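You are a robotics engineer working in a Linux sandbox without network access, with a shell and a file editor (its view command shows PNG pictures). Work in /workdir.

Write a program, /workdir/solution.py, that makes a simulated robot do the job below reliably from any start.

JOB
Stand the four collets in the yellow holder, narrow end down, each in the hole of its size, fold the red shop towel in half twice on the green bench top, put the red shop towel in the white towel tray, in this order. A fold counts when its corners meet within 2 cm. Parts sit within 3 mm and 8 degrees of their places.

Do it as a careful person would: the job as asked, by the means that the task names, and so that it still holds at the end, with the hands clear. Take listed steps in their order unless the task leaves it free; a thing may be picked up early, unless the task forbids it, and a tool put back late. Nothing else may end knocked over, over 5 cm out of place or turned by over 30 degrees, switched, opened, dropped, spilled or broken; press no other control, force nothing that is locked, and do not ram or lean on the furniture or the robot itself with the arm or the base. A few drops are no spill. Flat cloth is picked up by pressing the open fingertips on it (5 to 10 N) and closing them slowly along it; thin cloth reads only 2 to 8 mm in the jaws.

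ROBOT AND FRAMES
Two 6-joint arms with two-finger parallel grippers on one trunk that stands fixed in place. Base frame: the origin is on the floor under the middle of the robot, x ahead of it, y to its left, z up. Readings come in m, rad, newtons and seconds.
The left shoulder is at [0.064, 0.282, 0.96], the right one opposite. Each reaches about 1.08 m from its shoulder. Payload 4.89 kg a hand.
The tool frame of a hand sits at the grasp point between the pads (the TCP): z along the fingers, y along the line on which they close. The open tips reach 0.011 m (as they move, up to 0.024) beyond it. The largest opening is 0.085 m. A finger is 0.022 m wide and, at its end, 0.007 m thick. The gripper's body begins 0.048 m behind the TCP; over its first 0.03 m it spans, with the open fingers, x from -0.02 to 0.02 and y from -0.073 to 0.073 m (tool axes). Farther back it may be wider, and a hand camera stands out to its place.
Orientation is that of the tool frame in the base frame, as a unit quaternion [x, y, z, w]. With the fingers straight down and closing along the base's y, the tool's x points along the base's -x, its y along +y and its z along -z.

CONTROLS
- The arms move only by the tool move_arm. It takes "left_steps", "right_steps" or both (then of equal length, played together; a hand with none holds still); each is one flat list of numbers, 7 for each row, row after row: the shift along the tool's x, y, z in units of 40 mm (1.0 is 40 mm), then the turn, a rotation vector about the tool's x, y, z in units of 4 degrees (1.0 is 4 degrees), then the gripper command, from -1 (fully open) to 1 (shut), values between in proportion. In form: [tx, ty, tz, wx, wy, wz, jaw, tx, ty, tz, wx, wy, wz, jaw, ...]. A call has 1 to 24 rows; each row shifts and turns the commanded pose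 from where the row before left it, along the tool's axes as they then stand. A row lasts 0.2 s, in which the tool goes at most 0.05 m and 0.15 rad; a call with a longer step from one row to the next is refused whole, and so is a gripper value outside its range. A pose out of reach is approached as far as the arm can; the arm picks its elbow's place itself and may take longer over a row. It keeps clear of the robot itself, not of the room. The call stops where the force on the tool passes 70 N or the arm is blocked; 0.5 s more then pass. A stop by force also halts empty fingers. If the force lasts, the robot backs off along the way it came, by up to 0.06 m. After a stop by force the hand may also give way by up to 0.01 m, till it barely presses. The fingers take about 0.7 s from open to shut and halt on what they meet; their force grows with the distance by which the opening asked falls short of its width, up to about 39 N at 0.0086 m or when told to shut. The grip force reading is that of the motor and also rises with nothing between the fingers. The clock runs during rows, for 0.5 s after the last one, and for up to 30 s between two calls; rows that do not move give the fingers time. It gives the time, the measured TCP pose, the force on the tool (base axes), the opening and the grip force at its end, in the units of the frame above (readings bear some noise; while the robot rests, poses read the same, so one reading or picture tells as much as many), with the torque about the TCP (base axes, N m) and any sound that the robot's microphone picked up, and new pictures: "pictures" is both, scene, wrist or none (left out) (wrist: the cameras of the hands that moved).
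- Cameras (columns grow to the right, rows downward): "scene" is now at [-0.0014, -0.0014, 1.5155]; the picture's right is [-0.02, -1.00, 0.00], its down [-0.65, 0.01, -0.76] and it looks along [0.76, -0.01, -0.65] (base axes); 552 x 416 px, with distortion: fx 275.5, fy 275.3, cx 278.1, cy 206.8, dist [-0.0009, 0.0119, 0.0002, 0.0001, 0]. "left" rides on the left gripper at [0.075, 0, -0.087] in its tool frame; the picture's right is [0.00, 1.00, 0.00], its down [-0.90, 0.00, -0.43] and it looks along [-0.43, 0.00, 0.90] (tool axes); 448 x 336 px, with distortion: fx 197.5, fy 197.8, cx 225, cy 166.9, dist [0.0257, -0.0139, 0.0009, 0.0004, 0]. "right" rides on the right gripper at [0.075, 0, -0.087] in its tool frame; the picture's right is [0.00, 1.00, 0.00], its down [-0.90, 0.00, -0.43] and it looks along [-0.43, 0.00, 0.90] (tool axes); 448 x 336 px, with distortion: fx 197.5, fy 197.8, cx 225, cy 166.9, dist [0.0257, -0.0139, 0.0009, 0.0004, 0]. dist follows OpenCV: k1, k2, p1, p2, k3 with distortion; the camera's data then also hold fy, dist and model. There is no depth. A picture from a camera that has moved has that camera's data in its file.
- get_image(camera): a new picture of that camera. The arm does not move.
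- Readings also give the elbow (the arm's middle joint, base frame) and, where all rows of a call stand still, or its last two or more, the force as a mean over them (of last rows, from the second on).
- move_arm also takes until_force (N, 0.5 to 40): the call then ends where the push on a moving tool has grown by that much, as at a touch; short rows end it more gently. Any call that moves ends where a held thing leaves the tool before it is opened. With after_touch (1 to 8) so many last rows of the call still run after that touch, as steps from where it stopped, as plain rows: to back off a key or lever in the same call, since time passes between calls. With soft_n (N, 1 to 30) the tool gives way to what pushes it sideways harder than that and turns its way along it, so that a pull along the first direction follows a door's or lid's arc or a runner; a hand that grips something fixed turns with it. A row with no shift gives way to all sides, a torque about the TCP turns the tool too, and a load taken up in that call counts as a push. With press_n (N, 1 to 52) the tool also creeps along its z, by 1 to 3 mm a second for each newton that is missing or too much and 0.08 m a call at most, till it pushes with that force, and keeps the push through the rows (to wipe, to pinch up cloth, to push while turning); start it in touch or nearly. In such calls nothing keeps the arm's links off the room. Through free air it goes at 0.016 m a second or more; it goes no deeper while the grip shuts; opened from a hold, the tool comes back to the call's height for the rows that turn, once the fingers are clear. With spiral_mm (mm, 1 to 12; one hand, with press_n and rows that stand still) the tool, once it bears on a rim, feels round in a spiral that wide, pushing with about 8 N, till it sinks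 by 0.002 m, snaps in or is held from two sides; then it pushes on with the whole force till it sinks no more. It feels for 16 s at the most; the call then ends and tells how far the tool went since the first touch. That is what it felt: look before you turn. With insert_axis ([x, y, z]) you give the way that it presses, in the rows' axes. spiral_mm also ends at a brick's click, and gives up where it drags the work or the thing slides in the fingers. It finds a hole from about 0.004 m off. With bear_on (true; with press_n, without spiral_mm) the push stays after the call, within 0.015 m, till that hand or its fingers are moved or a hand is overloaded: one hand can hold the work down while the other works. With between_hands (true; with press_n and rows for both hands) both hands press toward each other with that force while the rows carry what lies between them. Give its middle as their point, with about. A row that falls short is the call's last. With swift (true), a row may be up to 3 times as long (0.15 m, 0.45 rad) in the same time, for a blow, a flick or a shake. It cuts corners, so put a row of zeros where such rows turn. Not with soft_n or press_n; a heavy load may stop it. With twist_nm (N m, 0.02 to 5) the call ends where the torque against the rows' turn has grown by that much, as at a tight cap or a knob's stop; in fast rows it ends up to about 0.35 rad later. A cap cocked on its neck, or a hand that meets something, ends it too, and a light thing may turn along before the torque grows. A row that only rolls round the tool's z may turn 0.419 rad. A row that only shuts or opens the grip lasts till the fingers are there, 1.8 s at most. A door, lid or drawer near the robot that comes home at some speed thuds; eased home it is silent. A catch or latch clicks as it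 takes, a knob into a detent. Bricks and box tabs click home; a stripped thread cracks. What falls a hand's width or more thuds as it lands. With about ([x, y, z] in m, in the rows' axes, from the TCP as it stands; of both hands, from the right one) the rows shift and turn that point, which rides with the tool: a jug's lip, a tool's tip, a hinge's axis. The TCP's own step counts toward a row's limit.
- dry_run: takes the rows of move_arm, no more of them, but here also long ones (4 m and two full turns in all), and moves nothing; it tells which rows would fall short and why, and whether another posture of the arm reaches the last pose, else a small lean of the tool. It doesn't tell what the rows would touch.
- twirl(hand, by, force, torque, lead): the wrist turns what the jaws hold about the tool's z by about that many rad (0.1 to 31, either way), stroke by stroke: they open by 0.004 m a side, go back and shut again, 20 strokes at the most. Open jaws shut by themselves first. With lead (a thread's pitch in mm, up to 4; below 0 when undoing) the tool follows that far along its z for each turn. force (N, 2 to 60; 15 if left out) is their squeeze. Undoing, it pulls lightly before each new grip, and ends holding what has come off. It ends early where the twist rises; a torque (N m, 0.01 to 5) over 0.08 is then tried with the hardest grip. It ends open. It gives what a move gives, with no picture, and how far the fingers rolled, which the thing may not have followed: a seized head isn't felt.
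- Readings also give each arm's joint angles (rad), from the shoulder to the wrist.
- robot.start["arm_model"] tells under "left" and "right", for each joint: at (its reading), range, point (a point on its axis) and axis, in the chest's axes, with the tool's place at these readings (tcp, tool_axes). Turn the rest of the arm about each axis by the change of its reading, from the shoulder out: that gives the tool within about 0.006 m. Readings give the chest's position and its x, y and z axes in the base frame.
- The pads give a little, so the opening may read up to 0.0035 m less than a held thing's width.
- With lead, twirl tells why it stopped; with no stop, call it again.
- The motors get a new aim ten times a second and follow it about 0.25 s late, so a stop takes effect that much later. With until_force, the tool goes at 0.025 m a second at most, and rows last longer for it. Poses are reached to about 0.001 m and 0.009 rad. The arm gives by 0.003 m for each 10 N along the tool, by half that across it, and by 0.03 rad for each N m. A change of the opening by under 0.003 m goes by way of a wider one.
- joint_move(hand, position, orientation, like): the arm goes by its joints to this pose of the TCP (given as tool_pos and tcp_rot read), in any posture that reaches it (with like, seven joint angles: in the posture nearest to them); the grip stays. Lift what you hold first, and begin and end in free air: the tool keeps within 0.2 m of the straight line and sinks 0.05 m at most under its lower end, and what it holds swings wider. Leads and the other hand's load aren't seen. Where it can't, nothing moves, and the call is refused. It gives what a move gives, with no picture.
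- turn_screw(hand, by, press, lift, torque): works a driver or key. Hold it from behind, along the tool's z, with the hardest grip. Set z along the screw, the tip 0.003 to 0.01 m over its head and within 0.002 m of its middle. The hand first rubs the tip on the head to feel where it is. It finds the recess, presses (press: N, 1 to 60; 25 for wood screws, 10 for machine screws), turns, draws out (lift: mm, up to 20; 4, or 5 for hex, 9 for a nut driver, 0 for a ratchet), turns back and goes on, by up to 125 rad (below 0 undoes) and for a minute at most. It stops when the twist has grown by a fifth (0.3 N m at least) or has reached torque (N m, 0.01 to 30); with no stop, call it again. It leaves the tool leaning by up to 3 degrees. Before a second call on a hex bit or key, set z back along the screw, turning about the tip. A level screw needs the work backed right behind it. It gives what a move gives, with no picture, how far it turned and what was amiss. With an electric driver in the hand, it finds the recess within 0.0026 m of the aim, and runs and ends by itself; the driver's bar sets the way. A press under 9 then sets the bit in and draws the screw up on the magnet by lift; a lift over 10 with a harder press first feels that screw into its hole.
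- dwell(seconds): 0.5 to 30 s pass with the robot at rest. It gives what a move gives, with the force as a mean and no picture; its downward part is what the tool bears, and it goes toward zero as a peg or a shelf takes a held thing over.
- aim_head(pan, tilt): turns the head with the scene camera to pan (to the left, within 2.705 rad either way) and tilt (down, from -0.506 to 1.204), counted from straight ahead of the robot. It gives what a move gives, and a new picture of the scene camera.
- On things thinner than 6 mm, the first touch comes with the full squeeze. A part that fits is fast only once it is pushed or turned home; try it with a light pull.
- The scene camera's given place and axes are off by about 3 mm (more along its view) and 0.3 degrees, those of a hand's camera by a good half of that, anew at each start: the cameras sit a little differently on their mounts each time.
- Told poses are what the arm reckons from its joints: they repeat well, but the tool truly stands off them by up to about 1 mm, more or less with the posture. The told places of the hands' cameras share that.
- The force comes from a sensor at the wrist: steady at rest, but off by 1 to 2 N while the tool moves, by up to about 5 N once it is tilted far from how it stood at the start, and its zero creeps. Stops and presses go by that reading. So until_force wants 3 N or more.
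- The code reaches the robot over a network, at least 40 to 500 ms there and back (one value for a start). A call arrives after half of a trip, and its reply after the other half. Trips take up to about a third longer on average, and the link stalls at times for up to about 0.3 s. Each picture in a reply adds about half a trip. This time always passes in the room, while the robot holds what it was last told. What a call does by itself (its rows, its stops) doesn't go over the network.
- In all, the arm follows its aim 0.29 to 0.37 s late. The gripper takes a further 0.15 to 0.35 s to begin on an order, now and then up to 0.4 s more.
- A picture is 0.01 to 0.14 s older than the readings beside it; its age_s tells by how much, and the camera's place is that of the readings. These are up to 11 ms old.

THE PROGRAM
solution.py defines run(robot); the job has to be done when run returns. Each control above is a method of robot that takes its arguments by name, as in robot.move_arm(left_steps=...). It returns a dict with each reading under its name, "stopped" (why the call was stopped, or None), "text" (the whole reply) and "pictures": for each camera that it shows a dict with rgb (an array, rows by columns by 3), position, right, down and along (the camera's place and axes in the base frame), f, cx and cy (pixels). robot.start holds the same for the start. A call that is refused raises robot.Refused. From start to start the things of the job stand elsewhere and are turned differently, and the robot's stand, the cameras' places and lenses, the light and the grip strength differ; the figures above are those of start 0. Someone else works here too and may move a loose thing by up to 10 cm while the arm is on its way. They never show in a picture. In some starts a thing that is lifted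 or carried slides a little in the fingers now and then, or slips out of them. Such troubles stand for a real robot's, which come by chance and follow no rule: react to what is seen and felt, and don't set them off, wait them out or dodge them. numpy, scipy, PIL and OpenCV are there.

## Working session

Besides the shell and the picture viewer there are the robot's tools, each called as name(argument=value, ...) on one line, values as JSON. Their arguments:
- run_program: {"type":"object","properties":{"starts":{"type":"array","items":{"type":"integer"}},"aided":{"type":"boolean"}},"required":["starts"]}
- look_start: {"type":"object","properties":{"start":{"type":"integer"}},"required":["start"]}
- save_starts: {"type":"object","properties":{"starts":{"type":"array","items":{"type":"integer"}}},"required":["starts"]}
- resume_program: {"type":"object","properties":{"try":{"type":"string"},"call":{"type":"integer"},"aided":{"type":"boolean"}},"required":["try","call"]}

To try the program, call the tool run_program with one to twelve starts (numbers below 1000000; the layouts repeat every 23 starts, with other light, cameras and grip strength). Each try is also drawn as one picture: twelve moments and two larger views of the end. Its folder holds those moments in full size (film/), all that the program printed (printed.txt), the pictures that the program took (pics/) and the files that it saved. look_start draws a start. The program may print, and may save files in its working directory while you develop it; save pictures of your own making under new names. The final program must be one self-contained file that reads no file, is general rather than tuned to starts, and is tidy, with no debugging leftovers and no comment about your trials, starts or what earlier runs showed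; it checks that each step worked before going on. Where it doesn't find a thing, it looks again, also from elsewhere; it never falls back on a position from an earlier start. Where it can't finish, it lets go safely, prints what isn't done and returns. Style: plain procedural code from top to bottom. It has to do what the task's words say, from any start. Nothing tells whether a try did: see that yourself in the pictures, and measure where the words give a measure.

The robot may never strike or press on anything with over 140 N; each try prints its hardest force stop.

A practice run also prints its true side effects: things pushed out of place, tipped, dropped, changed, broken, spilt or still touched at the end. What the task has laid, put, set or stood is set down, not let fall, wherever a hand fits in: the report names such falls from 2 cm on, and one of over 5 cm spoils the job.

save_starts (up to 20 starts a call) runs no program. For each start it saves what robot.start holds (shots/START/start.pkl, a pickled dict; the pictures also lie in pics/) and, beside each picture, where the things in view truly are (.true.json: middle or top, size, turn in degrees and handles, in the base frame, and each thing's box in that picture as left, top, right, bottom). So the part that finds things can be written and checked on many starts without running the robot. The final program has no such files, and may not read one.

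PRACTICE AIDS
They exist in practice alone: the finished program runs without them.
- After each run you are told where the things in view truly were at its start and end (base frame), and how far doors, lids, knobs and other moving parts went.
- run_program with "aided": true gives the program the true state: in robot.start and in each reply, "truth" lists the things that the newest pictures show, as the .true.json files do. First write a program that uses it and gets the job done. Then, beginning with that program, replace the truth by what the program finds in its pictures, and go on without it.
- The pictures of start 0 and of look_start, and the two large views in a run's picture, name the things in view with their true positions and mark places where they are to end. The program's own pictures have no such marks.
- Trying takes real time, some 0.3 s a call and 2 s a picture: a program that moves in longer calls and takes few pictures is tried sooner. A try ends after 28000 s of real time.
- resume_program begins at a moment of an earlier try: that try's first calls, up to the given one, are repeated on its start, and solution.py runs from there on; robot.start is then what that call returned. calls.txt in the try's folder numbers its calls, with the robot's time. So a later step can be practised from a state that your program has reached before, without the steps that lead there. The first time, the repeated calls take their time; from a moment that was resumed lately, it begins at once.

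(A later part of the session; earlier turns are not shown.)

```bash
cd /workdir; cat dev/m_cloth.py
```

```text
# ---------------------------------------------------------------- seeing the towel

def red_cells(pic):
    colours, seen = chart(pic, state["bench"] + 0.002 * (1 + state["folds"]))
    return is_red(cv2.GaussianBlur(colours, (0, 0), 0.8)) & seen & ~is_yellow(colours), seen


def crease_depth(pic, mask):
    """The strongest fine shading behind the corners that were just laid down: low where they lie smooth."""
    colours, seen = chart(pic, state["bench"] + 0.002 * (1 + state["folds"]))
    light = np.log(colours.sum(2) + 30)
    inner = cv2.erode((mask & seen).astype(np.uint8), disc(0.02)) > 0
    inner &= np.any([cells_near(xy, 0.08) for xy in state["laid"]], 0)
    return np.max(abs(cv2.GaussianBlur(light, (0, 0), 1.5) - cv2.GaussianBlur(light, (0, 0), 4))[inner], initial=0)


def corner_step(rim, box, xy):
    """How far apart the layers end at the box's corner nearest to the place, where each juts out another way."""
    diagonal = sum(way * np.sign((xy - box["middle"]) @ way) for way in (box["axis"], across(box["axis"])))
    first, second = (rim[np.argmax(rim @ heading(bearing(diagonal) + turn))] for turn in (-0.45, 0.45))
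    return np.linalg.norm(first - second)


def towel_pictures():
    """Two pictures from above and from opposite sides: in the lane by both hands, beside it by one."""
    x, y = state["towel"]
    if abs(y - state["lane"]) < 0.15:
        travel([{hand: within_reach(hand, pose((np.clip(x, 0.7, 0.8), y + 0.1 * SIDE[hand]), state["bench"] + 0.3,
                                               (0, -0.15 * SIDE[hand]), -SIDE[hand] * np.pi / 2))
                 for hand in HANDS}], width=OPEN, rest=1)
        return [picture(hand) for hand in HANDS]
    hand, pics = "left" if y > state["lane"] else "right", []
    park([OTHER[hand]])
    for yaw in (np.pi / 2, -np.pi / 2):
        go(hand, eye_pose(hand, (x, y), 0.26, yaw), width=OPEN, rest=1)
        pics.append(picture(hand))
    return pics


def view_towel():
    """The towel's outline, box and corners; what stands off the bench shows as the difference of two pictures."""
    for again in (False, True):
        if again:
            look_round("towel")
        pics = towel_pictures()
        (a, sees_a), (b, sees_b) = map(red_cells, pics)
        mask = largest_patch((a | ~sees_a) & (b | ~sees_b) & (a | b))
        if mask.sum() * CELL ** 2 > 0.008 and np.linalg.norm(cells_of(mask).mean(0) - state["towel"]) < 0.15:
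            break
    else:
        raise Stuck("cannot see the towel")
    raised = cells_of((a ^ b) & sees_a & sees_b)
    rim = outline_of(mask)
    corners = corners_of(rim)
    for corner in corners:
        spill = np.sum(np.linalg.norm(raised - corner["tip"], axis=1) < 0.04) * CELL ** 2 / 0.08
        corner["doubt"] += max(spill - 0.002, 0) / 0.002
    box = box_around(rim, 0)
    view = {"mask": mask, "rim": rim, "corners": corners, "box": box, "just laid": bool(state["laid"]),
            "creased": max(crease_depth(pic, mask) for pic in pics),
            "stepped": max((corner_step(rim, box, xy) for xy in state["laid"]), default=0)}
    state.update(towel=cells_of(mask).mean(0), laid=[])
    show_view(view, pics)
    return view


def still_there(view, hands):
    """Whether the cameras of these hands show no bare bench where the towel was seen."""
    inner = cv2.erode(view["mask"].astype(np.uint8), disc(0.015)) > 0
    bare = [np.sum(bare_cells(picture(hand), state["bench"]) & inner) * CELL ** 2 for hand in hands]
    if max(bare) > 0.0002: note(" bare", bare)
    return max(bare) < 0.0005


def corner_close_up(pic, tip, inward, within):
    """The tip of the towel's corner near the place given; that place itself where the corner does not show well."""
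    red = red_cells(pic)[0] & cells_near(tip, within + 0.06)
    corners = corners_of(outline_of(largest_patch(red)), 30) if largest_patch(red).sum() > 400 else []
    near = [corner for corner in corners if np.linalg.norm(corner["tip"] - tip) < within
            and corner["inward"] @ inward > 0.85 and corner["doubt"] < 7]
    note(" tip", tip, [(corner["tip"], round(corner["doubt"], 1)) for corner in near])
    return min(near, key=lambda corner: corner["doubt"])["tip"] if near else tip


def short_hem(view):
    """The left and right corner of a straight short hem that faces the robot with the open towel behind, or None."""
    hems = []
    for a, b in itertools.permutations(view["corners"], 2):
        between = np.roll(view["rim"], -a["index"], 0)[:b["index"] - a["index"]]
        line = a["tip"] - b["tip"]
        if (abs(np.linalg.norm(line) - SHORT) < 0.03 and unit(line)[1] > 0.4 and a["doubt"] + b["doubt"] < 9
                and 0.001 * len(between) < SHORT + 0.03 and np.ptp(between @ across(unit(line))) < 0.025
                and np.ptp(view["rim"] @ across(unit(line))) > 0.7 * LONG):
            hems.append((a, b))
    return min(hems, key=lambda hem: hem[0]["doubt"] + hem[1]["doubt"], default=None)


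def hem_slack(hem):
    """How much cloth lies in ridges just behind the hem, told by how its corners point towards each other."""
    left, right = (corner["tip"] + 0.05 * np.sqrt(2) * corner["inward"] for corner in hem)
    return np.clip(SHORT - 0.1 - np.linalg.norm(left - right), 0, 0.04)


def is_folded(view, folds):
    """Whether the outline is the full rectangle of a towel folded so often with its corners together.

    Sliding skews the outline a little, so the narrow limits hold only for a towel that has just been laid down.
    """
    over = 2 * view["box"]["half"] - SIZES[folds]
    limits = np.add(OVERSIZE[folds], 0 if view["just laid"] else 0.004)
    filled = view["mask"].sum() * CELL ** 2 / np.prod(2 * view["box"]["half"])
    notch = CELL * cv2.distanceTransform(hull_of(view["mask"]), cv2.DIST_L2, 5)[~view["mask"]].max()
    note(" folded?", folds, over, filled, view["creased"], notch, float(view["stepped"]))
    return (all(over > -0.005) and all(over < limits) and filled > 0.86 and notch < 0.012
            and view["creased"] < 0.11 and view["stepped"] < 0.018)


# ---------------------------------------------------------------- spreading and sliding the towel

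def holds_cloth(hand):
    return 0.0006 < opening(hand) < 0.02 and state["jaws"][hand] == 0


def lift_hands(hands, height):
    travel([{hand: within_reach(hand, shifted(where(hand), height * UP)) for hand in hands}], step=0.02)


def pinch_pose(hand, corner):
    """Cost and pose of the easiest way to set both open fingertips on the corner, one behind the other."""
    spot, best = corner["tip"] + PLEAT_INSET * corner["inward"], (np.inf, None)
    deeper = np.clip((state["front"] + 0.03 - spot[0]) / max(corner["inward"][0], 0.1), 0, 0.06)
    spot = spot + deeper * corner["inward"]
    if (spot[0] < state["front"] + 0.025 or outside_box(state["holder"], spot) < 0.02
            or abs(outside_box(state["tray"], spot)) < 0.025):
        return best
    for flip, twist, lean in itertools.product((1, -1), (0, 0.25, -0.25, 0.5, -0.5), np.arange(-0.5, 0.51, 0.125)):
        yaw = wrap(bearing(corner["inward"]) + flip * np.pi / 2 + twist)
        cost = 2 * abs(twist) + abs(lean) + 8 * lean ** 2 + 40 * deeper + 0.05 * abs(yaw + SIDE[hand] * 1.2)
        q = pose(spot, state["bench"] + 0.011 * abs(np.sin(lean)) - tip_shortfall(PLEAT), lean * heading(yaw), yaw)
        if (cost < best[0] and abs(yaw) < 2.6 and reaches(hand, shifted(q, 0.05 * UP), 0.02)
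                and headroom(hand, q) > 0.01 and finger_room(q, PLEAT, state["obstacles"]) > 0.006):
            best = (cost, q)
    return best


def pinch(view, hand, q):
    """Presses the open fingertips on the cloth, closes them slowly along it and lifts; a weak hold is given up."""
    go(hand, within_reach(hand, shifted(q, 0.12 * UP)), shifted(q, 0.08 * UP), width=PLEAT, rest=1)
    if not still_there(view, [hand]):
        return
    go(hand, shifted(q, 0.035 * UP), step=0.02)
    go(hand, shifted(q, -0.008 * UP), step=0.0035, until_force=4)
    here = where(hand)
    if here[2] > q[2] + 0.018:
        lift_hands([hand], 0.08)
        return
    widths = [PLEAT] * 4 + list(np.linspace(PLEAT, 0.008, 9)[1:]) + [0.008] * 3 + [0] * 4
    play({hand: [here] * len(widths)}, {hand: widths}, press_n=7, insert_axis=(axes(here).T @ -UP).tolist())
    squeeze([hand])
    note("pinch", hand, q, here[2], opening(hand), state["reading"][hand + "_grip_force"])
    lift_hands([hand], 0.07)
    note(" lifted", opening(hand), state["reading"][hand + "_grip_force"])
    firm = opening(hand) > 0.0018 and state["reading"][hand + "_grip_force"] > 10
    if holds_cloth(hand) and not firm and len(state["tried"]) < 4:
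        go(hand, shifted(q, 0.015 * UP), step=0.005, until_force=4)
        set_jaws([hand], PLEAT)
        lift_hands([hand], 0.08)


def drag_over_edge(hand):
    """Lets the towel hang from the hand in front of the bench and draws it over the edge, which opens it."""
    front, length = state["front"], np.hypot(SHORT, LONG) - 0.04
    yaw = np.pi / 2 * np.sign(where(hand)[5])

    def at(x, height):
        return within_reach(hand, pose((x, state["lane"]), state["bench"] + height, yaw=yaw))

    end = max(x for x in np.arange(0.8, front + 0.06 + length, 0.005)
              if reaches(hand, at(x, 0.015)) and np.linalg.norm(at(x, 0.015)[3:5]) < 0.8)
    rest = front + 0.06 + length - end
    for poses, step in (([at(np.clip(state["towel"][0], 0.72, 0.85), 0.28), at(front + 0.06, length + 0.02)], 0.035),
                        ([at(front - 0.08, length), at(front - 0.08, 0.2), at(front - 0.07, 0.04)], 0.035),
                        ([at(x, 0.03) for x in np.linspace(front + 0.1, end, 4)], 0.025),
                        ([at(end - 0.01, 0.03 + 1.5 * rest), at(end, 0.015)], 0.025)):
        if holds_cloth(hand):
            go(hand, *poses, step=step)
    set_jaws([hand], PLEAT)
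    lift_hands([hand], 0.08)
    state.update(towel=np.array([0.82, state["lane"]]), dragged=True, tried=[], slides=0)


def press_along(view, stations):
    """Sets the fingertips on the cloth at the first station and slides it through the others; tells whether it did."""
    hands = list(stations[0])
    travel([{hand: within_reach(hand, shifted(q, 0.08 * UP)) for hand, q in stations[0].items()}], width=0.02, rest=1)
    if view is not None and not still_there(view, hands):
        return False
    travel([{hand: shifted(q, 0.02 * UP) for hand, q in stations[0].items()}], step=0.02)
    for hand, q in stations[0].items():
        go(hand, shifted(q, -0.01 * UP), step=0.0025, until_force=3)
    rise = {hand: where(hand)[2] - state["bench"] for hand in hands}
    travel([{hand: shifted(q, rise[hand] * UP) for hand, q in poses.items()} for poses in stations[:1] * 2 + stations],
           step=0.012, turn=0.08, press_n=5)
    note("slide", [stations[-1][hand] - stations[0][hand] for hand in hands], list(rise.values()))
    lift_hands(hands, 0.04)
    return True


def faces_edge(corner):
    return corner["tip"][0] < state["front"] + 0.11 and corner["inward"][0] > 0.8


def way_to_edge(view, hand, corner):
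    """Poses that slide the corner up to the bench's edge, or from there over it; None where that way is not free."""
    spot = corner["tip"] + LEAD * corner["inward"]
    goal = np.array([state["front"] + LEAD + (-EDGE_GAP - CORNER_BITE if faces_edge(corner) else 0.04),
                     np.clip(corner["tip"][1], state["lane"] - 0.1, state["lane"] + 0.1)])
    path = np.linspace(spot, goal, 12)
    ahead = path[np.linalg.norm(path - spot, axis=1) > LEAD + 0.02]
    if (spot[0] < state["front"] + 0.012 or corner["inward"][0] < -0.3
            or any(view["mask"][row, col] for col, row in to_cells(ahead).astype(int))
            or min(outside_box(state[name], path).min() for name in ("holder", "tray")) < 0.05):
        return None
    return [within_reach(hand, pose(xy, state["bench"], yaw=yaw))
            for xy, yaw in zip(path, np.linspace(bearing(corner["inward"]), 0, 12))]


def draw_out(view):
    """Takes the towel by its likeliest corner and draws it out; after a drag that is mostly the one that trailed.

    A pleat leaves a crease, so the corner is slid over the bench's edge and gripped flat wherever that can be done.
    """
    choices = []
    for corner, hand in itertools.product(view["corners"], HANDS):
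        track = None if state["layered"] else way_to_edge(view, hand, corner)
        if track:
            cost, q = np.linalg.norm(track[0][3:5]) - SIDE[hand] * track[0][1] - 3, None
        else:
            cost, q = pinch_pose(hand, corner)
        tried = sum(np.linalg.norm(corner["tip"] - tip) < 0.02 for tip in state["tried"])
        trailed = state["dragged"] and corner["tip"][0] < view["rim"][:, 0].min() + 0.01
        choices.append((cost + corner["doubt"] + 2 * tried - 3 * trailed, hand, corner, track, q))
    cost, hand, corner, track, q = min(choices, key=lambda choice: choice[0], default=[np.inf] * 5)
    if cost == np.inf:
        raise Stuck("cannot get hold of the towel")
    state["tried"].append(corner["tip"])
    park([OTHER[hand]])
    if not track:
        pinch(view, hand, q)
    elif press_along(view, [{hand: q} for q in track]):
        state["towel"] = state["towel"] + (track[-1] - track[0])[:2] / 2
        if faces_edge(corner) and grip_overhang({hand: edge_pose(hand, track[-1][1], 0)}):
            lift_from_edge(hand)
    if holds_cloth(hand):
        state["layered"] = track is not None and opening(hand) > 0.0022
        drag_over_edge(hand)


def slide(view, spots, pivot, goal, turn, spread=0.0):
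    """With fingertips on two spots, brings the towel's pivot to the goal and turns it; tells whether it did."""
    def track(yaw, tilt):
        stations = []
        for part in np.linspace(0, 1, 6):
            spin = np.c_[heading(part * turn), across(heading(part * turn))]
            left, right = (pivot + part * (goal - pivot) + spin @ (spot - pivot) for spot in spots)
            line = unit(left - right)
            left, right = left + part * spread / 2 * line, right - part * spread / 2 * line
            stations.append({hand: within_reach(hand, pose(xy, state["bench"], -SIDE[hand] * tilt * line,
                                                           bearing(line) - np.pi / 2 - SIDE[hand] * yaw))
                             for hand, xy in zip(HANDS, (left, right))})
        return stations

    def room(stations):
        return min(min(0.025, gap_between(poses), *(headroom(hand, q) + 0.015 for hand, q in poses.items()))
                   for poses in stations)

    return press_along(view, max((track(yaw, tilt) for tilt in (0, 0.15, 0.3) for yaw in (0, np.pi / 2)), key=room))


def slide_hem(view, left, right, x, inset=0.035):
    """Brings the towel's near edge, given by its ends, square across the lane at x; a single hem is drawn taut."""
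    along, inset = unit(left - right), min(inset, np.linalg.norm(left - right) / 2 - 0.05)
    spots = [end - side * inset * along - 0.05 * across(along) for end, side in ((left, 1), (right, -1))]
    spread = 0 if state["folds"] else hem_slack(short_hem(view)) + TAUT
    note(" spread", spread)
    turn = wrap(np.pi / 2 - bearing(along))
    return slide(view, spots, (left + right) / 2, np.array([x, state["lane"]]), turn, spread)


def line_up_spread(view):
    """Gives the ends of a short hem that lies flat and square near the bench's edge, or makes one move towards that.

    The side to which the halved towel will lie open is chosen so that the corner last dragged by ends lowest.
    """
    hem = short_hem(view)
    if hem is not None and (state["dragged"] or not state["layered"]) and state["slides"] < 5:
        left, right = (corner["tip"] for corner in hem)
        askew = left[0] - right[0]
        if abs(askew) > 0.03 or np.linalg.norm((left + right) / 2 - [state["front"] + 0.04, state["lane"]]) > 0.03:
            if abs(askew) > 0.08:
                state["open side"] = np.sign(askew)
            state["slides"] += slide_hem(view, left, right, state["front"] + 0.035, 0.05)
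            return None
        if all(corner["doubt"] < 4.5 for corner in hem) and abs(np.linalg.norm(left - right) - SHORT) < 0.017:
            return left, right
    draw_out(view)
    return None


def line_up_folded(view):
    """Gives the near ends of the folded towel once it lies lengthwise in the lane, or turns it towards that."""
    middle, axis, half = (view["box"][key] for key in ("middle", "axis", "half"))
    goal, turn = np.array([state["front"] + 0.04 + half[0], state["lane"]]), -bearing(axis)
    if abs(turn) < 0.12 and np.linalg.norm(middle - goal) < 0.025:
        ends = [middle - (half[0] - 0.002) * axis + side * (half[1] - 0.002) * across(axis) for side in (1, -1)]
        return [next((corner["tip"] for corner in view["corners"] if np.linalg.norm(corner["tip"] - end) < 0.012), end)
                for end in ends]
    if abs(turn) > 1.1:
        turn = (-0.8 if state["folds"] == 1 else 0.8) * state["open side"]
    spots = [middle + side * 0.75 * half[1] * heading(np.pi / 2 - turn / 2) for side in (1, -1)]
    slide(view, spots, middle, goal, turn)
    return None


# ---------------------------------------------------------------- taking the towel at the bench's edge

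def edge_pose(hand, y, splay):
    """The flattest pose in which the hand meets the bench's front edge, with its wrist swung outward by the splay."""
    for lean in np.arange(1.45, 0.9, -0.02):
        q = pose((state["front"] - EDGE_GAP, y), state["bench"] + 0.001, lean * heading(-SIDE[hand] * splay),
                 -SIDE[hand] * (np.pi / 2 + splay))
        if reaches(hand, shifted(q, [-0.03, 0, -0.01]), 0.005):
            break
    return q


def grip_overhang(poses):
    """Lifts the jutting cloth with the lower finger and shuts the upper one on it; after a miss it is slid back.

    The finger draws back as it rises, which strokes a drooping corner straight. Four layers are first bent
    upward as they will be when laid down, so that they don't shift against each other then.
    """
    def lower_pad_at(x, z, width=0.055):
        return {hand: shifted(q, [x, 0, z] + axes(q) @ [0, np.sign(axes(q)[2, 1]) * width / 2, tip_shortfall(width)])
                for hand, q in poses.items()}

    def narrow(z, to):
        widths = [*np.linspace(0.055, to, 7), to, to]
        play({hand: [lower_pad_at(-STROKE, z, width)[hand] for width in widths] for hand in poses},
             {hand: [*widths[1:], to] for hand in poses})

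    depth, slot = 0.033 + 0.006 * state["folds"], 0.01 + 0.002 * state["folds"]
    travel([lower_pad_at(-0.005 - depth, 0.06), lower_pad_at(-0.01 - depth, -depth)], width=0.055)
    travel([lower_pad_at(0.001, -depth)], step=0.015)
    travel([lower_pad_at(0.001, -0.02), lower_pad_at(-0.005, -0.011), lower_pad_at(-STROKE, 0)], step=0.005)
    if state["folds"] < 2:
        narrow(0, slot)
        travel([lower_pad_at(0.002, -0.002, slot), lower_pad_at(0, -0.002, slot)], step=0.004)
    else:
        poses = {hand: pose(q, q[2], unit(q[3:5]), q[5]) for hand, q in poses.items()}
        travel([lower_pad_at(-STROKE, 0.003)], turn=0.08)
        narrow(0.003, 0.009)
    snap("jaws", *poses)
    squeeze(poses)
    note("gripped", [(opening(hand), state["reading"][hand + "_grip_force"]) for hand in poses])
    if all(map(holds_cloth, poses)):
        return True
    set_jaws(poses, 0.03, rest=2)
    travel([lower_pad_at(-0.04, -0.012, 0.03), lower_pad_at(-0.04, 0.08)], step=0.02)
    middle = np.array([state["front"] + 0.07, np.mean([q[1] for q in poses.values()])])
    slide(None, [middle + [0, 0.05], middle - [0, 0.05]], middle, middle + [0.06, 0], 0)
    return False


def carry(stations, step):
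    """Takes the hands that hold the towel through the stations; tells whether they all still hold it."""
    for _ in range(2):
        if not all(map(holds_cloth, stations[0])) or not travel(stations, step=step, rest=1):
            break
    return all(map(holds_cloth, stations[0]))


def lift_from_edge(hand):
    """Raises the corner held at the bench's edge to above the bench."""
    start = where(hand)
    return carry([{hand: pose(start[:2] + [x, 0], state["bench"] + height, (lean, 0), start[5])}
                  for x, height, lean in ((0.015, 0.055, 1.1), (0.08, 0.165, 0.6), (0.16, 0.27, 0.15))], 0.015)


def release(hands, way):
    """Opens the jaws so that only the finger on the side given moves away, and never downward; then lifts the hands."""
    widths = list(np.linspace(0, 0.045, 8)[1:]) + [0.045] * 3
    tracks = {}
    for hand in hands:
        q = where(hand)
        slope = abs(axes(q)[2, 1])
        tracks[hand] = [shifted(q, np.r_[way, slope + 4 * width] * width / 2) for width in [0, 0] + widths[:-2]]
    play(tracks, {hand: [max(width, 0.009) for width in widths] for hand in hands})
    lift_hands(hands, 0.05)


def after_slip():
    """Frees the hands; one that still holds the towel first draws it onto the bench."""
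    for hand in HANDS:
        if not holds_cloth(hand):
            go(hand, shifted(where(hand), [-0.02, 0, 0.06]), width=OPEN)
            park([hand])
    for hand in filter(holds_cloth, HANDS):
        lift_hands([hand], 0.06)
        drag_over_edge(hand)
    look_round("towel")
    state.update(layered=state["folds"] > 0, folds=0)


# ---------------------------------------------------------------- steps 2 and 3: folding and stowing

def fold(width):
    """Takes the two jutting corners and lays them on the opposite two.

    The open towel is first hung in front of the bench and drawn flat over its edge, and is folded back towards
    the robot with its hem held taut. The halved one, whose layers are to stay together, stays on the bench and is
    folded away from it.
    """
    for splay in np.arange(0, 0.4, 0.04):
        poses = {hand: edge_pose(hand, state["lane"] + SIDE[hand] * (width / 2 - INSET), splay) for hand in HANDS}
        if gap_between(poses) > 0.06:
            break
    if not grip_overhang(poses):
        return
    front, span = state["front"], where("left")[1] - where("right")[1] + STRETCH[state["folds"]]
    half = SIZES[state["folds"]][0] / 2
    way = 1 if state["folds"] else -1
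    origin, ahead = np.array([front + (0.07 + half if way > 0 else 0.035), state["lane"]]), heading(0)

    def at(x, height, lean=0.0):
        return {hand: within_reach(hand, pose(origin + x * ahead + side * span / 2 * across(ahead),
                                              state["bench"] + height, lean * ahead - side * splay * across(ahead),
                                              bearing(ahead) - side * (np.pi / 2 + splay * lean / 2)))
                for hand, side in SIDE.items()}

    def arc(degrees, lean=0.0):
        x, height = (half - 0.028) * heading(np.radians(degrees))
        return at(-way * (half + x), height, -way * lean)

    def far_hem(within):
        left, right = (corner_close_up(picture(hand), origin + SIDE[hand] * (span / 2 + INSET) * across(ahead),
                                       unit(-way * ahead - SIDE[hand] * across(ahead)), within) for hand in HANDS)
        return (left + right) / 2, across(unit(right - left))

    edge = front - origin[0]
    if way < 0:
        held = (carry([at(edge - 0.03, 0.1, 1.1), at(edge - 0.06, LONG - 0.02, 0.2),
                       at(edge - 0.09, LONG - 0.07)], 0.035)
                and carry([at(edge - 0.07, 0.04)], 0.035)
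                and carry([at(edge + half, 0.03), at(edge + LONG - 0.012, 0.08)], 0.025)
                and carry([arc(degrees) for degrees in (50, 70, 90, 105)], 0.02))
    else:
        held = carry([at(edge - 0.02, 0.04, 1.0), at(edge - 0.015, 0.085, 0.5),
                      arc(70, -0.2), arc(90), arc(105)], 0.015)
    lean, height, tab = (0.25, 0.024, 0.024) if state["folds"] else (0.2, 0.016, 0.024)
    if held:
        origin, ahead = far_hem(0.05)
        snap("target", *HANDS, size=2)
        held = carry([at(-way * (tab + 0.9 * (above - height)), above, -way * lean)
                      for above in (0.57 * half, 0.035)], 0.015)
    if held:
        origin, ahead = far_hem(0.02)
        held = carry([at(-way * tab, height, -way * lean)], 0.01)
    if not held:
        after_slip()
        return
    note(" forces", force("left"), force("right"))
    snap("down", *HANDS)
    release(HANDS, way * ahead)
    snap("free", *HANDS)
    state.update(folds=state["folds"] + 1, towel=origin - way * half / 2 * ahead, dragged=False,
                 laid=[q[:2] for q in at(0, 0).values()])


def stow(view, corner):
    """Takes the towel by the corner where its four layers end, lays it into the tray and pats that corner flat."""
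    tray, floor, middle = state["tray"], state["bench"] + TRAY_FLOOR, view["box"]["middle"]
    turn, half = wrap(np.pi - bearing(corner - middle)), np.hypot(SHORT, LONG) / 4
    if not slide(view, [middle + side * 0.055 * heading(np.pi / 2 - turn / 2) for side in (1, -1)], corner,
                 np.array([state["front"] - EDGE_GAP - STROKE - STACK_BITE, state["lane"]]), turn):
        return
    park(["left"])
    side, free = state["open side"], 2 * half - STACK_BITE
    if not grip_overhang({"right": edge_pose("right", state["lane"], 0) * [1, 1, 1, 1, 1, side]}):
        return

    def ahead():
        return heading(bearing(tray["axis"]) - side * np.arctan2(SHORT, LONG))

    def at(x, height, lean=0.15):
        return {"right": within_reach("right", pose(tray["middle"] + x * ahead(), floor + height, lean * ahead(),
                                                    bearing(ahead()) + side * np.pi / 2))}

    held = lift_from_edge("right") and carry([at(half, free + 0.06)], 0.02)
    if held:
        follow_tray()
        park(["left"])
        snap("hang", "right", size=2)
        held = (carry([at(half + 0.055, free + 0.05)], 0.02)
                and carry([at(half + 0.055, free + 0.018), at(half + 0.015, free - 0.01, 0.4),
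                           at(half + 0.025 - 0.65 * free, 0.5 * free, 0.7)], 0.01)
                and carry([at(half + 0.03 - free, 0.045, 0.8), at(half + 0.004 - free, 0.02, 0.7)], 0.008))
    if not held:
        after_slip()
        return
    note(" forces", force("right"))
    snap("down", "right", size=2)
    release(["right"], -ahead())
    snap("half", "right", size=2)
    travel([at(0.035 - half, 0.07, 0), at(0.035 - half, 0.03, 0)], width=0.01, step=0.015)
    travel([at(0.035 - half, -0.002, 0)], step=0.003, until_force=3)
    lift_hands(["right"], 0.07)
    snap("free", "right", size=2)
    state.update(towel=tray["middle"], laid=[tray["middle"] - half * ahead()])


def fold_and_stow_towel():
    """Looks at the towel before each move, so that whatever went wrong is taken up again from where it stands."""
    for _ in range(MOVES):
        view = view_towel()
        if state["folds"] and not is_folded(view, state["folds"]):
            state.update(folds=0, layered=True)
        outside = outside_box(state["tray"], view["rim"])
        if state["folds"] == 2 and outside.max() < 0:
            return
        if np.median(outside) < 0.02:
            state["folds"] = 0
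        ends = line_up_folded(view) if state["folds"] else line_up_spread(view)
        if ends is not None and state["folds"] == 2:
            stow(view, ends[0] if state["open side"] > 0 else ends[1])
        elif ends is not None and slide_hem(view, *ends, state["front"] - OVERHANG):
            fold(np.linalg.norm(ends[0] - ends[1]) if state["folds"] else SHORT)
    raise Stuck("the towel does not stay folded")
```

```bash
cd /workdir; cat dev/m_vision.py; cat dev/m_survey.py; cat dev/t44.py; cat dev/t32.py
```

```text
# ---------------------------------------------------------------- pictures

def project(pic, points):
    rel = np.asarray(points, float) - pic["position"]
    depth = np.maximum(rel @ pic["along"], 1e-3)
    x, y = rel @ pic["right"] / depth, rel @ pic["down"] / depth
    k1, k2, p1, p2, k3 = pic["dist"]
    r2 = np.minimum(x * x + y * y, 2.6)
    gain = 1 + r2 * (k1 + r2 * (k2 + r2 * k3))
    u = x * gain + 2 * p1 * x * y + p2 * (r2 + 2 * x * x)
    v = y * gain + p1 * (r2 + 2 * y * y) + 2 * p2 * x * y
    pixels = np.stack([pic["cx"] + pic["f"] * u, pic["cy"] + pic["fy"] * v], -1)
    return np.where((x * x + y * y < 9)[..., None], pixels, -1000.0)


def rays(pic, pixels):
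    lens = np.array([[pic["f"], 0, pic["cx"]], [0, pic["fy"], pic["cy"]], [0, 0, 1]])
    flat = cv2.undistortPoints(np.asarray(pixels, float).reshape(-1, 1, 2), lens, np.asarray(pic["dist"], float))
    return flat[:, 0] @ np.array([pic["right"], pic["down"]]) + pic["along"]


def on_plane(pic, pixels, z):
    ways = rays(pic, pixels)
    return (pic["position"] + ways * ((z - pic["position"][2]) / np.minimum(ways[:, 2:], -1e-3)))[:, :2]


def sample(pic, points, image=None):
    """What the picture (or an image of its size) shows at a 2-d array of points in the room."""
    image = pic["rgb"] if image is None else image
    return cv2.remap(np.asarray(image, np.float32), project(pic, points).astype(np.float32), None, cv2.INTER_LINEAR)


def past_fingers(pic):
    """The pixels that the fingers leave free in the picture of a hand's camera; all pixels in the head's."""
    free = np.ones(pic["rgb"].shape[:2], np.uint8)
    if "opening" in pic:
        outline = FINGER_SHUT + (FINGER_OPEN - FINGER_SHUT) * pic["opening"] / OPEN
        for side in (1, -1):
            cv2.fillPoly(free, [(outline * [side, 1] * pic["f"] + [pic["cx"], pic["cy"]]).astype(np.int32)], 0)
    return free


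def chart_points(z):
    rows, cols = np.mgrid[:CHART_SHAPE[0], :CHART_SHAPE[1]]
    return np.dstack([CHART_CORNER[0] - rows * CELL, CHART_CORNER[1] - cols * CELL, np.full(rows.shape, z)])


def cells_near(xy, radius):
    return np.linalg.norm(chart_points(0)[..., :2] - xy, axis=2) < radius


def to_cells(xy):
    return ((CHART_CORNER - np.asarray(xy)[..., :2]) / CELL)[..., ::-1]


def from_cells(cells):
    return CHART_CORNER - np.asarray(cells, float)[..., ::-1] * CELL


def chart(pic, z):
    """The picture as seen from straight above on the level z, and where it shows that level."""
    pixels = project(pic, chart_points(z)).astype(np.float32)
    both = cv2.remap(np.dstack([pic["rgb"], past_fingers(pic)]).astype(np.float32), pixels, None, cv2.INTER_LINEAR)
    return both[..., :3], both[..., 3] > 0.99


def shares(rgb):
    rgb = np.asarray(rgb, np.float32)
    return np.moveaxis(rgb / (rgb.sum(-1, keepdims=True) + 20), -1, 0)


def is_red(rgb):
    r, g, b = shares(rgb)
    return (r - g > 0.065) & (g - b < 0.04 + 0.3 * (r - g))


def is_yellow(rgb):
    r, g, b = shares(rgb)
    return (b < 0.72 * g) & (r > 0.88 * g) & (r < 1.4 * g) & (g > 0.3)


def is_green(rgb):
    r, g, b = shares(rgb)
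    return (g - r > 0.025) & (g - b > 0.01) & (2 * g - r - b > 0.09)


def bare_cells(pic, z):
    """Where a hand's camera sees the bench through the level z; the fingers mirror its green, but darkly."""
    colours, seen = chart(pic, z)
    green = is_green(pic["rgb"])
    plain = np.percentile(pic["rgb"][green][:, 1], 80) if green.any() else 255
    return is_green(colours) & seen & (colours[..., 1] > 0.6 * plain)


def disc(radius):
    size = 2 * int(round(radius / CELL)) + 1
    return cv2.getStructuringElement(cv2.MORPH_ELLIPSE, (size, size))


def largest_patch(mask):
    labels, count = ndimage.label(mask)
    if count == 0:
        return np.zeros(mask.shape, bool)
    return ndimage.binary_fill_holes(labels == 1 + np.argmax(np.bincount(labels.ravel())[1:]))


def cells_of(mask):
    return from_cells(np.argwhere(mask)[:, ::-1])



# ---------------------------------------------------------------- the bench and what stands on it

def hull_of(mask):
    hull = np.zeros(mask.shape, np.uint8)
    if mask.any():
        cv2.fillConvexPoly(hull, cv2.convexHull(cv2.findNonZero(mask.astype(np.uint8))), 1)
    return hull


def box_around(points, height):
    """Middle, long axis and half sizes of the smallest box round the points."""
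    corners = cv2.boxPoints(cv2.minAreaRect(points.astype(np.float32))).astype(float)
    sides = sorted((corners[1] - corners[0], corners[2] - corners[1]), key=np.linalg.norm, reverse=True)
    return {"middle": corners.mean(0), "axis": unit(sides[0]) * (1 if sides[0][0] > 0 else -1), "height": height,
            "half": np.linalg.norm(sides, axis=1) / 2}


def box_points(box, step, inset=0.0):
    """A grid over the box's top, and which of its points lie on the rim."""
    a, b = np.meshgrid(*(np.linspace(-half, half, int(2 * half / step) + 2) for half in box["half"] - inset))
    flat = box["middle"] + np.outer(a, box["axis"]) + np.outer(b, across(box["axis"]))
    rim = (abs(a) > a.max() - 1e-6) | (abs(b) > b.max() - 1e-6)
    return np.c_[flat, np.full(len(flat), state["bench"] + box["height"])], rim.ravel()


def outside_box(box, points):
    """How far the points lie outside the box, seen from above; less than zero inside."""
    over = abs((np.asarray(points)[..., :2] - box["middle"]) @ np.c_[box["axis"], across(box["axis"])]) - box["half"]
    return np.linalg.norm(np.maximum(over, 0), axis=-1) + np.minimum(over.max(-1), 0)


def solid_patch(mask):
    return largest_patch(cv2.morphologyEx(largest_patch(mask).astype(np.uint8), cv2.MORPH_OPEN, disc(0.012)))


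def read_scene(pic):
    """The bench's front, the holder, the tray and the towel's middle, as far as the head's picture shows them."""
    colours, seen = chart(pic, state["bench"] + TRAY_HEIGHT)
    green = is_green(colours) & seen
    if green.sum() < 5000:
        return {}
    plain = np.median(colours[green], 0)
    green = solid_patch(green & (colours[..., 1] > 0.75 * plain[1]))
    bench = (hull_of(green) > 0) & seen
    lit = colours > np.minimum(1.3 * plain, (plain + 2 * 255) / 3)
    bright = lit[..., 0] & lit[..., 2]
    yellow = is_yellow(colours) | ((colours[..., :2].min(2) > 245) & ~lit[..., 2] & (colours[..., 2] < 1.15 * plain[2]))
    holder, tray, towel = (cells_of(solid_patch(mask & bench))
                           for mask in (yellow, bright & ~yellow & ~is_green(colours), is_red(colours) & ~bright))
    found = {}
    if green.any():
        found.update(front=np.percentile(cells_of(green)[:, 0], 1) + 0.02, top=bench, bare=green)
    if len(holder) * CELL ** 2 > 0.008:
        found["holder"] = box_around(holder, HOLDER_HEIGHT)
    if len(tray) * CELL ** 2 > 0.04:
        found["tray"] = box_around(tray, TRAY_HEIGHT)
    if len(towel):
        found["towel"] = towel.mean(0)
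    return found


def look_round(*wanted):
    """With the arms out of the way, the head looks until it has seen the things named."""
    park(HANDS)
    found = {}
    for pan, tilt in ((0, 0.72), (-0.4, 0.7), (0.4, 0.7), (0, 0.95)):
        state["reading"] = state["robot"].aim_head(pan=pan, tilt=tilt)
        found = {**read_scene(brightened(state["reading"]["pictures"]["scene"])), **found}
        if all(name in found for name in wanted):
            state.update({name: found[name] for name in wanted})
            return
    raise Stuck("cannot see the " + ", the ".join(name for name in wanted if name not in found))


def lies_on_bench(kind):
    middle, axis = state["collets"][kind]
    return abs(axis[2]) < 0.95 and outside_box(state["holder"], middle) > 0


def note_obstacles(but=None):
    """Balls over the collets and along the rims of holder and tray; for a low grip, all over the holder."""
    balls = []
    for name in ("holder", "tray"):
        points, rim = box_points(state[name], 0.008, 0.004)
        solid = name == "holder" and but is not None and lies_on_bench(but)
        balls += [np.r_[point - 0.004 * UP, 0.004] for point in points[rim | solid]]
    for kind, (middle, axis) in state["collets"].items():
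        radius, length = COLLETS[kind]["width"] / 2, COLLETS[kind]["length"]
        balls += [np.r_[middle + part * length * axis, radius] for part in (0.25, -0.1) if kind != but]
    state["obstacles"] = np.array(balls)


def eye_pose(hand, xy, height, yaw):
    """A pose whose fingers point at the place from so high above the bench."""
    q = within_reach(hand, pose(xy, state["bench"] + height, yaw=yaw))
    return within_reach(hand, shifted(q, -0.5 * height * q[3:5]))


def measure_bench():
    """Touches the bench beside the holder for its height and looks at its front edge from close by."""
    y = state["holder"]["middle"][1] - 0.15
    go("left", eye_pose("left", (state["front"], y), 0.12, -np.pi / 2), width=OPEN, rest=1)
    pic = picture("left")
    colours, seen = chart(pic, state["bench"])
    colours = cv2.GaussianBlur(colours, (0, 0), 1)
    bare = (is_green(colours) | (colours.min(2) > 215)) & seen & (chart_points(0)[..., 0] > state["front"])
    room = cv2.distanceTransform(bare.astype(np.uint8), cv2.DIST_L2, 3)
    room[chart_points(0)[..., 0] > state["front"] + 0.15] = 0
    spot = pose(cells_of(room == room.max())[0], state["bench"], yaw=-np.pi / 2)
    go("left", shifted(spot, 0.1 * UP), shifted(spot, 0.04 * UP), width=0.02, rest=1)
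    if not go("left", shifted(spot, -0.04 * UP), step=0.0025, until_force=4):
        raise Stuck("cannot feel the bench")
    note("touch", where("left"), force("left"))
    state["bench"] = where("left")[2] + tip_shortfall(0.02)
    go("left", shifted(where("left"), 0.1 * UP))
    xs = state["front"] + np.arange(-0.06, 0.06, 0.0005)
    strip = sample(pic, np.array([[[x, y + dy, state["bench"]] for x in xs] for dy in np.arange(0, 0.1, 0.002)]))
    r, g, b = np.median(shares(strip), 1)
    state["front"] = xs[np.argmax(ndimage.gaussian_filter1d(2 * g - r - b, 4, order=1))]


def view_holes(hand, height, shift, yaw):
    """Where a hand's camera sees the holes, and how those places hang on an error in its own; None if it sees none."""
    holder = state["holder"]
    go(hand, eye_pose(hand, holder["middle"] + shift * holder["axis"], HOLDER_HEIGHT + height, yaw), width=OPEN, rest=1)
    pic = picture(hand)
    holes, own = holes_in(pic, box_points(holder, 0.0015, 0.01)[0]), camera_axes(pic).T
    if holes is None:
        return None
    return holes[:, :3], [own - np.outer(sight / sight[2], own[2]) for sight in holes[:, :3] - pic["position"]]


def measure_holes():
    """Looks at the holes from four places; what brings those views together is the left camera's error."""
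    holder = state["holder"]
    for height in (0.065, 0.08, 0.1):
        views = [view_holes("left", height, 0.035 * end, bearing(holder["axis"]) + side * np.pi / 2)
                 for side, end in ((1, -1), (1, 1), (-1, 1), (-1, -1))]
        if all(views) and np.ptp([view[0] for view in views], axis=0).max() < 0.015:
            break
    else:
        raise Stuck("cannot see the holder's four holes")
    seen, moves = map(np.array, zip(*views))
    error = np.linalg.pinv((moves - moves.mean(0)).reshape(-1, 3)) @ (seen - seen.mean(0)).ravel()
    holes = (seen - moves @ error).mean(0)
    note("camera", error, (seen - moves @ error).std(0).max(), holes[:, :2].ravel())
    line = (holes[-1] - holes[0])[:2]
    holder.update(middle=holes[0, :2] + line / 2, axis=unit(line) * np.sign(line @ holder["axis"]), half=HOLDER_HALF)
    state["holes"], state["camera error"]["left"] = dict(zip(COLLETS, holes)), error


def match_right_camera():
    """Takes the right camera's error from where it sees the holes."""
    park(["left"])
    view = view_holes("right", 0.1, 0, -2.2)
    if view:
        off, moves = (view[0] - list(state["holes"].values())).ravel(), np.vstack(view[1])
        error = np.linalg.pinv(moves) @ off
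        note("camera", error, abs(moves @ error - off).max(), where("right"))
        if abs(moves @ error - off).max() < 0.0015:
            state["camera error"]["right"] = error


def tray_from_above(pic, tray):
    """The tray's box by its far and its long sides, or None; its near side may show against the floor."""
    colours, seen = chart(pic, state["bench"] + TRAY_HEIGHT)
    seen &= chart_points(0)[..., 0] > state["front"] + 0.025
    off = outside_box(tray, chart_points(0))
    zones = seen & (off < -0.04), seen & (off > 0.02) & (off < 0.04)
    if not all(zone.any() for zone in zones):
        return None
    tint = np.log((colours[..., 0] + 10) / (colours[..., 1] + 10))
    inner, outer = (np.median(tint[zone]) for zone in zones)
    white = seen & (off < 0.025) & (abs(tint - inner) < 0.6 * (inner - outer))
    points = cells_of(solid_patch(cv2.morphologyEx(white.astype(np.uint8), cv2.MORPH_CLOSE, disc(0.006))))
    box = box_around(points, TRAY_HEIGHT) if len(points) else None
    if box is None or (abs(box["half"] - TRAY_HALF) > [0.015, 0.005]).any():
        return None
    return {**box, "middle": box["middle"] + box["axis"] * (box["half"] - TRAY_HALF)[0], "half": TRAY_HALF}


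def measure_tray():
    """Takes the tray's place from two opposite views above it, and the lane that is free between tray and holder."""
    tray, views = state["tray"], []
    for turn in (-np.pi / 2, np.pi / 2):
        go("right", eye_pose("right", tray["middle"], 0.24, bearing(tray["axis"]) + turn), width=OPEN, rest=1)
        views.append(tray_from_above(picture("right"), tray))
    note("tray", [view and view["middle"] for view in views])
    if all(view is not None for view in views):
        tray.update({key: (views[0][key] + views[1][key]) / 2 for key in tray})
    low = box_points(tray, 0.02)[0][:, 1].max()
    high = box_points(state["holder"], 0.02)[0][:, 1].min()
    spare = max((high - low) / 2 - 0.215, 0)
    state["lane"] = (low + high) / 2 + np.clip(-(low + high) / 2, -spare, spare)
    note_obstacles()


def follow_tray():
    """With the right hand above it, puts the tray's box where both cameras show bench all round and none inside."""
    tray = state["tray"]
    way = unit(tray["middle"] - [0.75, state["lane"] + 0.1])
    go("left", within_reach("left", pose(tray["middle"] - 0.33 * way, state["bench"] + 0.25, 0.6 * way, bearing(way))),
       width=OPEN, rest=1)
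    green = np.any([bare_cells(picture(hand), state["bench"] + TRAY_HEIGHT) for hand in HANDS], 0).astype(np.float32)
    far = ~cells_near(tray["middle"], 0.13)
    around = tray["middle"] - np.moveaxis(np.mgrid[-140:141, -140:141], 0, -1) * CELL
    fits = []
    for turn in np.radians(np.arange(-30, 31, 3)):
        axis = heading(bearing(tray["axis"]) + turn)
        off = outside_box({**tray, "axis": axis}, around)
        score = cv2.filter2D(green, -1, ((off > 0) & (off < 0.015)) - 3.0 * (off < 0))
        score[far] = -np.inf
        fits.append((score.max(), cells_of(score == score.max())[0], axis))
    _, middle, axis = max(fits, key=lambda fit: fit[0])
    note("follow", middle - tray["middle"], bearing(axis) - bearing(tray["axis"]), _)
    if np.linalg.norm(middle - tray["middle"]) > 0.012 or axis @ tray["axis"] < 0.99:
        tray.update(middle=middle, axis=axis)
        note_obstacles()


def survey():
    look_round("front", "top", "bare", "holder", "tray", "towel")
    measure_bench()
    measure_holes()
    match_right_camera()
    measure_tray()
    park(["right"])
import sys; sys.path.insert(0,'/workdir/dev')
from t30 import *
np.set_printoptions(precision=2,suppress=True)
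d='/workdir/runs/087_start46066'; fs,P=setup(d); E=dict(S.state['camera error']); T=[]
S.state['camera error']={'left':E['left']}; S.picture=lambda c:load(fs[5]); view=S.view_holes('right',0.1,0,-2.2)
off,moves=(view[0]-list(S.state['holes'].values())).ravel(),np.vstack(view[1]); print('resid',1000*abs(moves@np.linalg.pinv(moves)@off-off).max(),{k:1000*v for k,v in E.items()},[v*1000 for v in S.state['holes'].values()])
i=[k for k,f in enumerate(fs) if '/194_' in f][0]-1
for e in (E,{'left':E['left']},{}):
    S.state['camera error']=e
    pics=[load(f) for f in fs[i:i+2]]; S.towel_pictures=lambda:pics
    S.state.update(towel=np.array([0.8,0]),laid=[],folds=0)
    v=S.view_towel(); print([round(float(k['doubt']),1) for k in v['corners']])
    (a,sa),(b,sb)=map(S.red_cells,pics); c=S.to_cells([1.08,0.25]).astype(int)
    T.append((np.dstack([a,b,b])*255).astype(np.uint8)[c[1]:c[1]+340,c[0]:c[0]+310])
for p in pics: T.append(np.clip(S.chart(p,0.742)[0],0,255).astype(np.uint8)[c[1]:c[1]+340,c[0]:c[0]+310,::-1])
cv2.imwrite('/workdir/v/a.png',np.hstack(T))
import sys; sys.path.insert(0,'/workdir/dev')
from t30 import *
np.set_printoptions(precision=3,suppress=True)
s=sys.argv[1]; d=glob.glob(f'/workdir/runs/*_start{s}')[0]
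fs,P=setup(d); T=[]; print(S.state['camera error'])
for n in sys.argv[2:]:
    i=[k for k,f in enumerate(fs) if f.split('/')[-1].split('_')[0]==n][0]-1
    pics=[load(f) for f in fs[i:i+2]]; S.towel_pictures=lambda:pics
    S.state.update(towel=np.array([0.76,P[i:i+2,1].mean()]),laid=[],folds=0)
    v=S.view_towel(); hem=S.short_hem(v); m=np.array([0.76,-0.05]); c=0.002
    g=np.dstack([m[0]-np.mgrid[-150:150,-150:150][0]*c,m[1]-np.mgrid[-150:150,-150:150][1]*c,np.full((300,300),0.742)])
    im=np.clip(S.sample(pics[1],g),0,255).astype(np.uint8)[:,:,::-1].copy()
    px=lambda xy:tuple((150+(m-xy)/c)[::-1].astype(int).tolist())
    for k in v['corners']: cv2.putText(im,'%.1f'%k['doubt'],px(k['tip']),0,0.4,(0,0,0),1)
    if hem: cv2.arrowedLine(im,px(hem[0]['tip']),px(hem[1]['tip']),(255,0,0),1)
    cv2.putText(im,n,(2,12),0,0.45,(255,0,255),1); T.append(im)
    print(n,'area %.2f'%(v['mask'].sum()*S.CELL**2/S.SHORT/S.LONG),hem and ([h['tip'] for h in hem],'%.3f'%np.linalg.norm(hem[0]['tip']-hem[1]['tip']),[round(float(h['doubt']),1) for h in hem]))
T+=[T[0]*0]*(-len(T)%5)
cv2.imwrite('/workdir/v/a.png',np.vstack([np.hstack(T[i:i+5]) for i in range(0,len(T),5)]))
```

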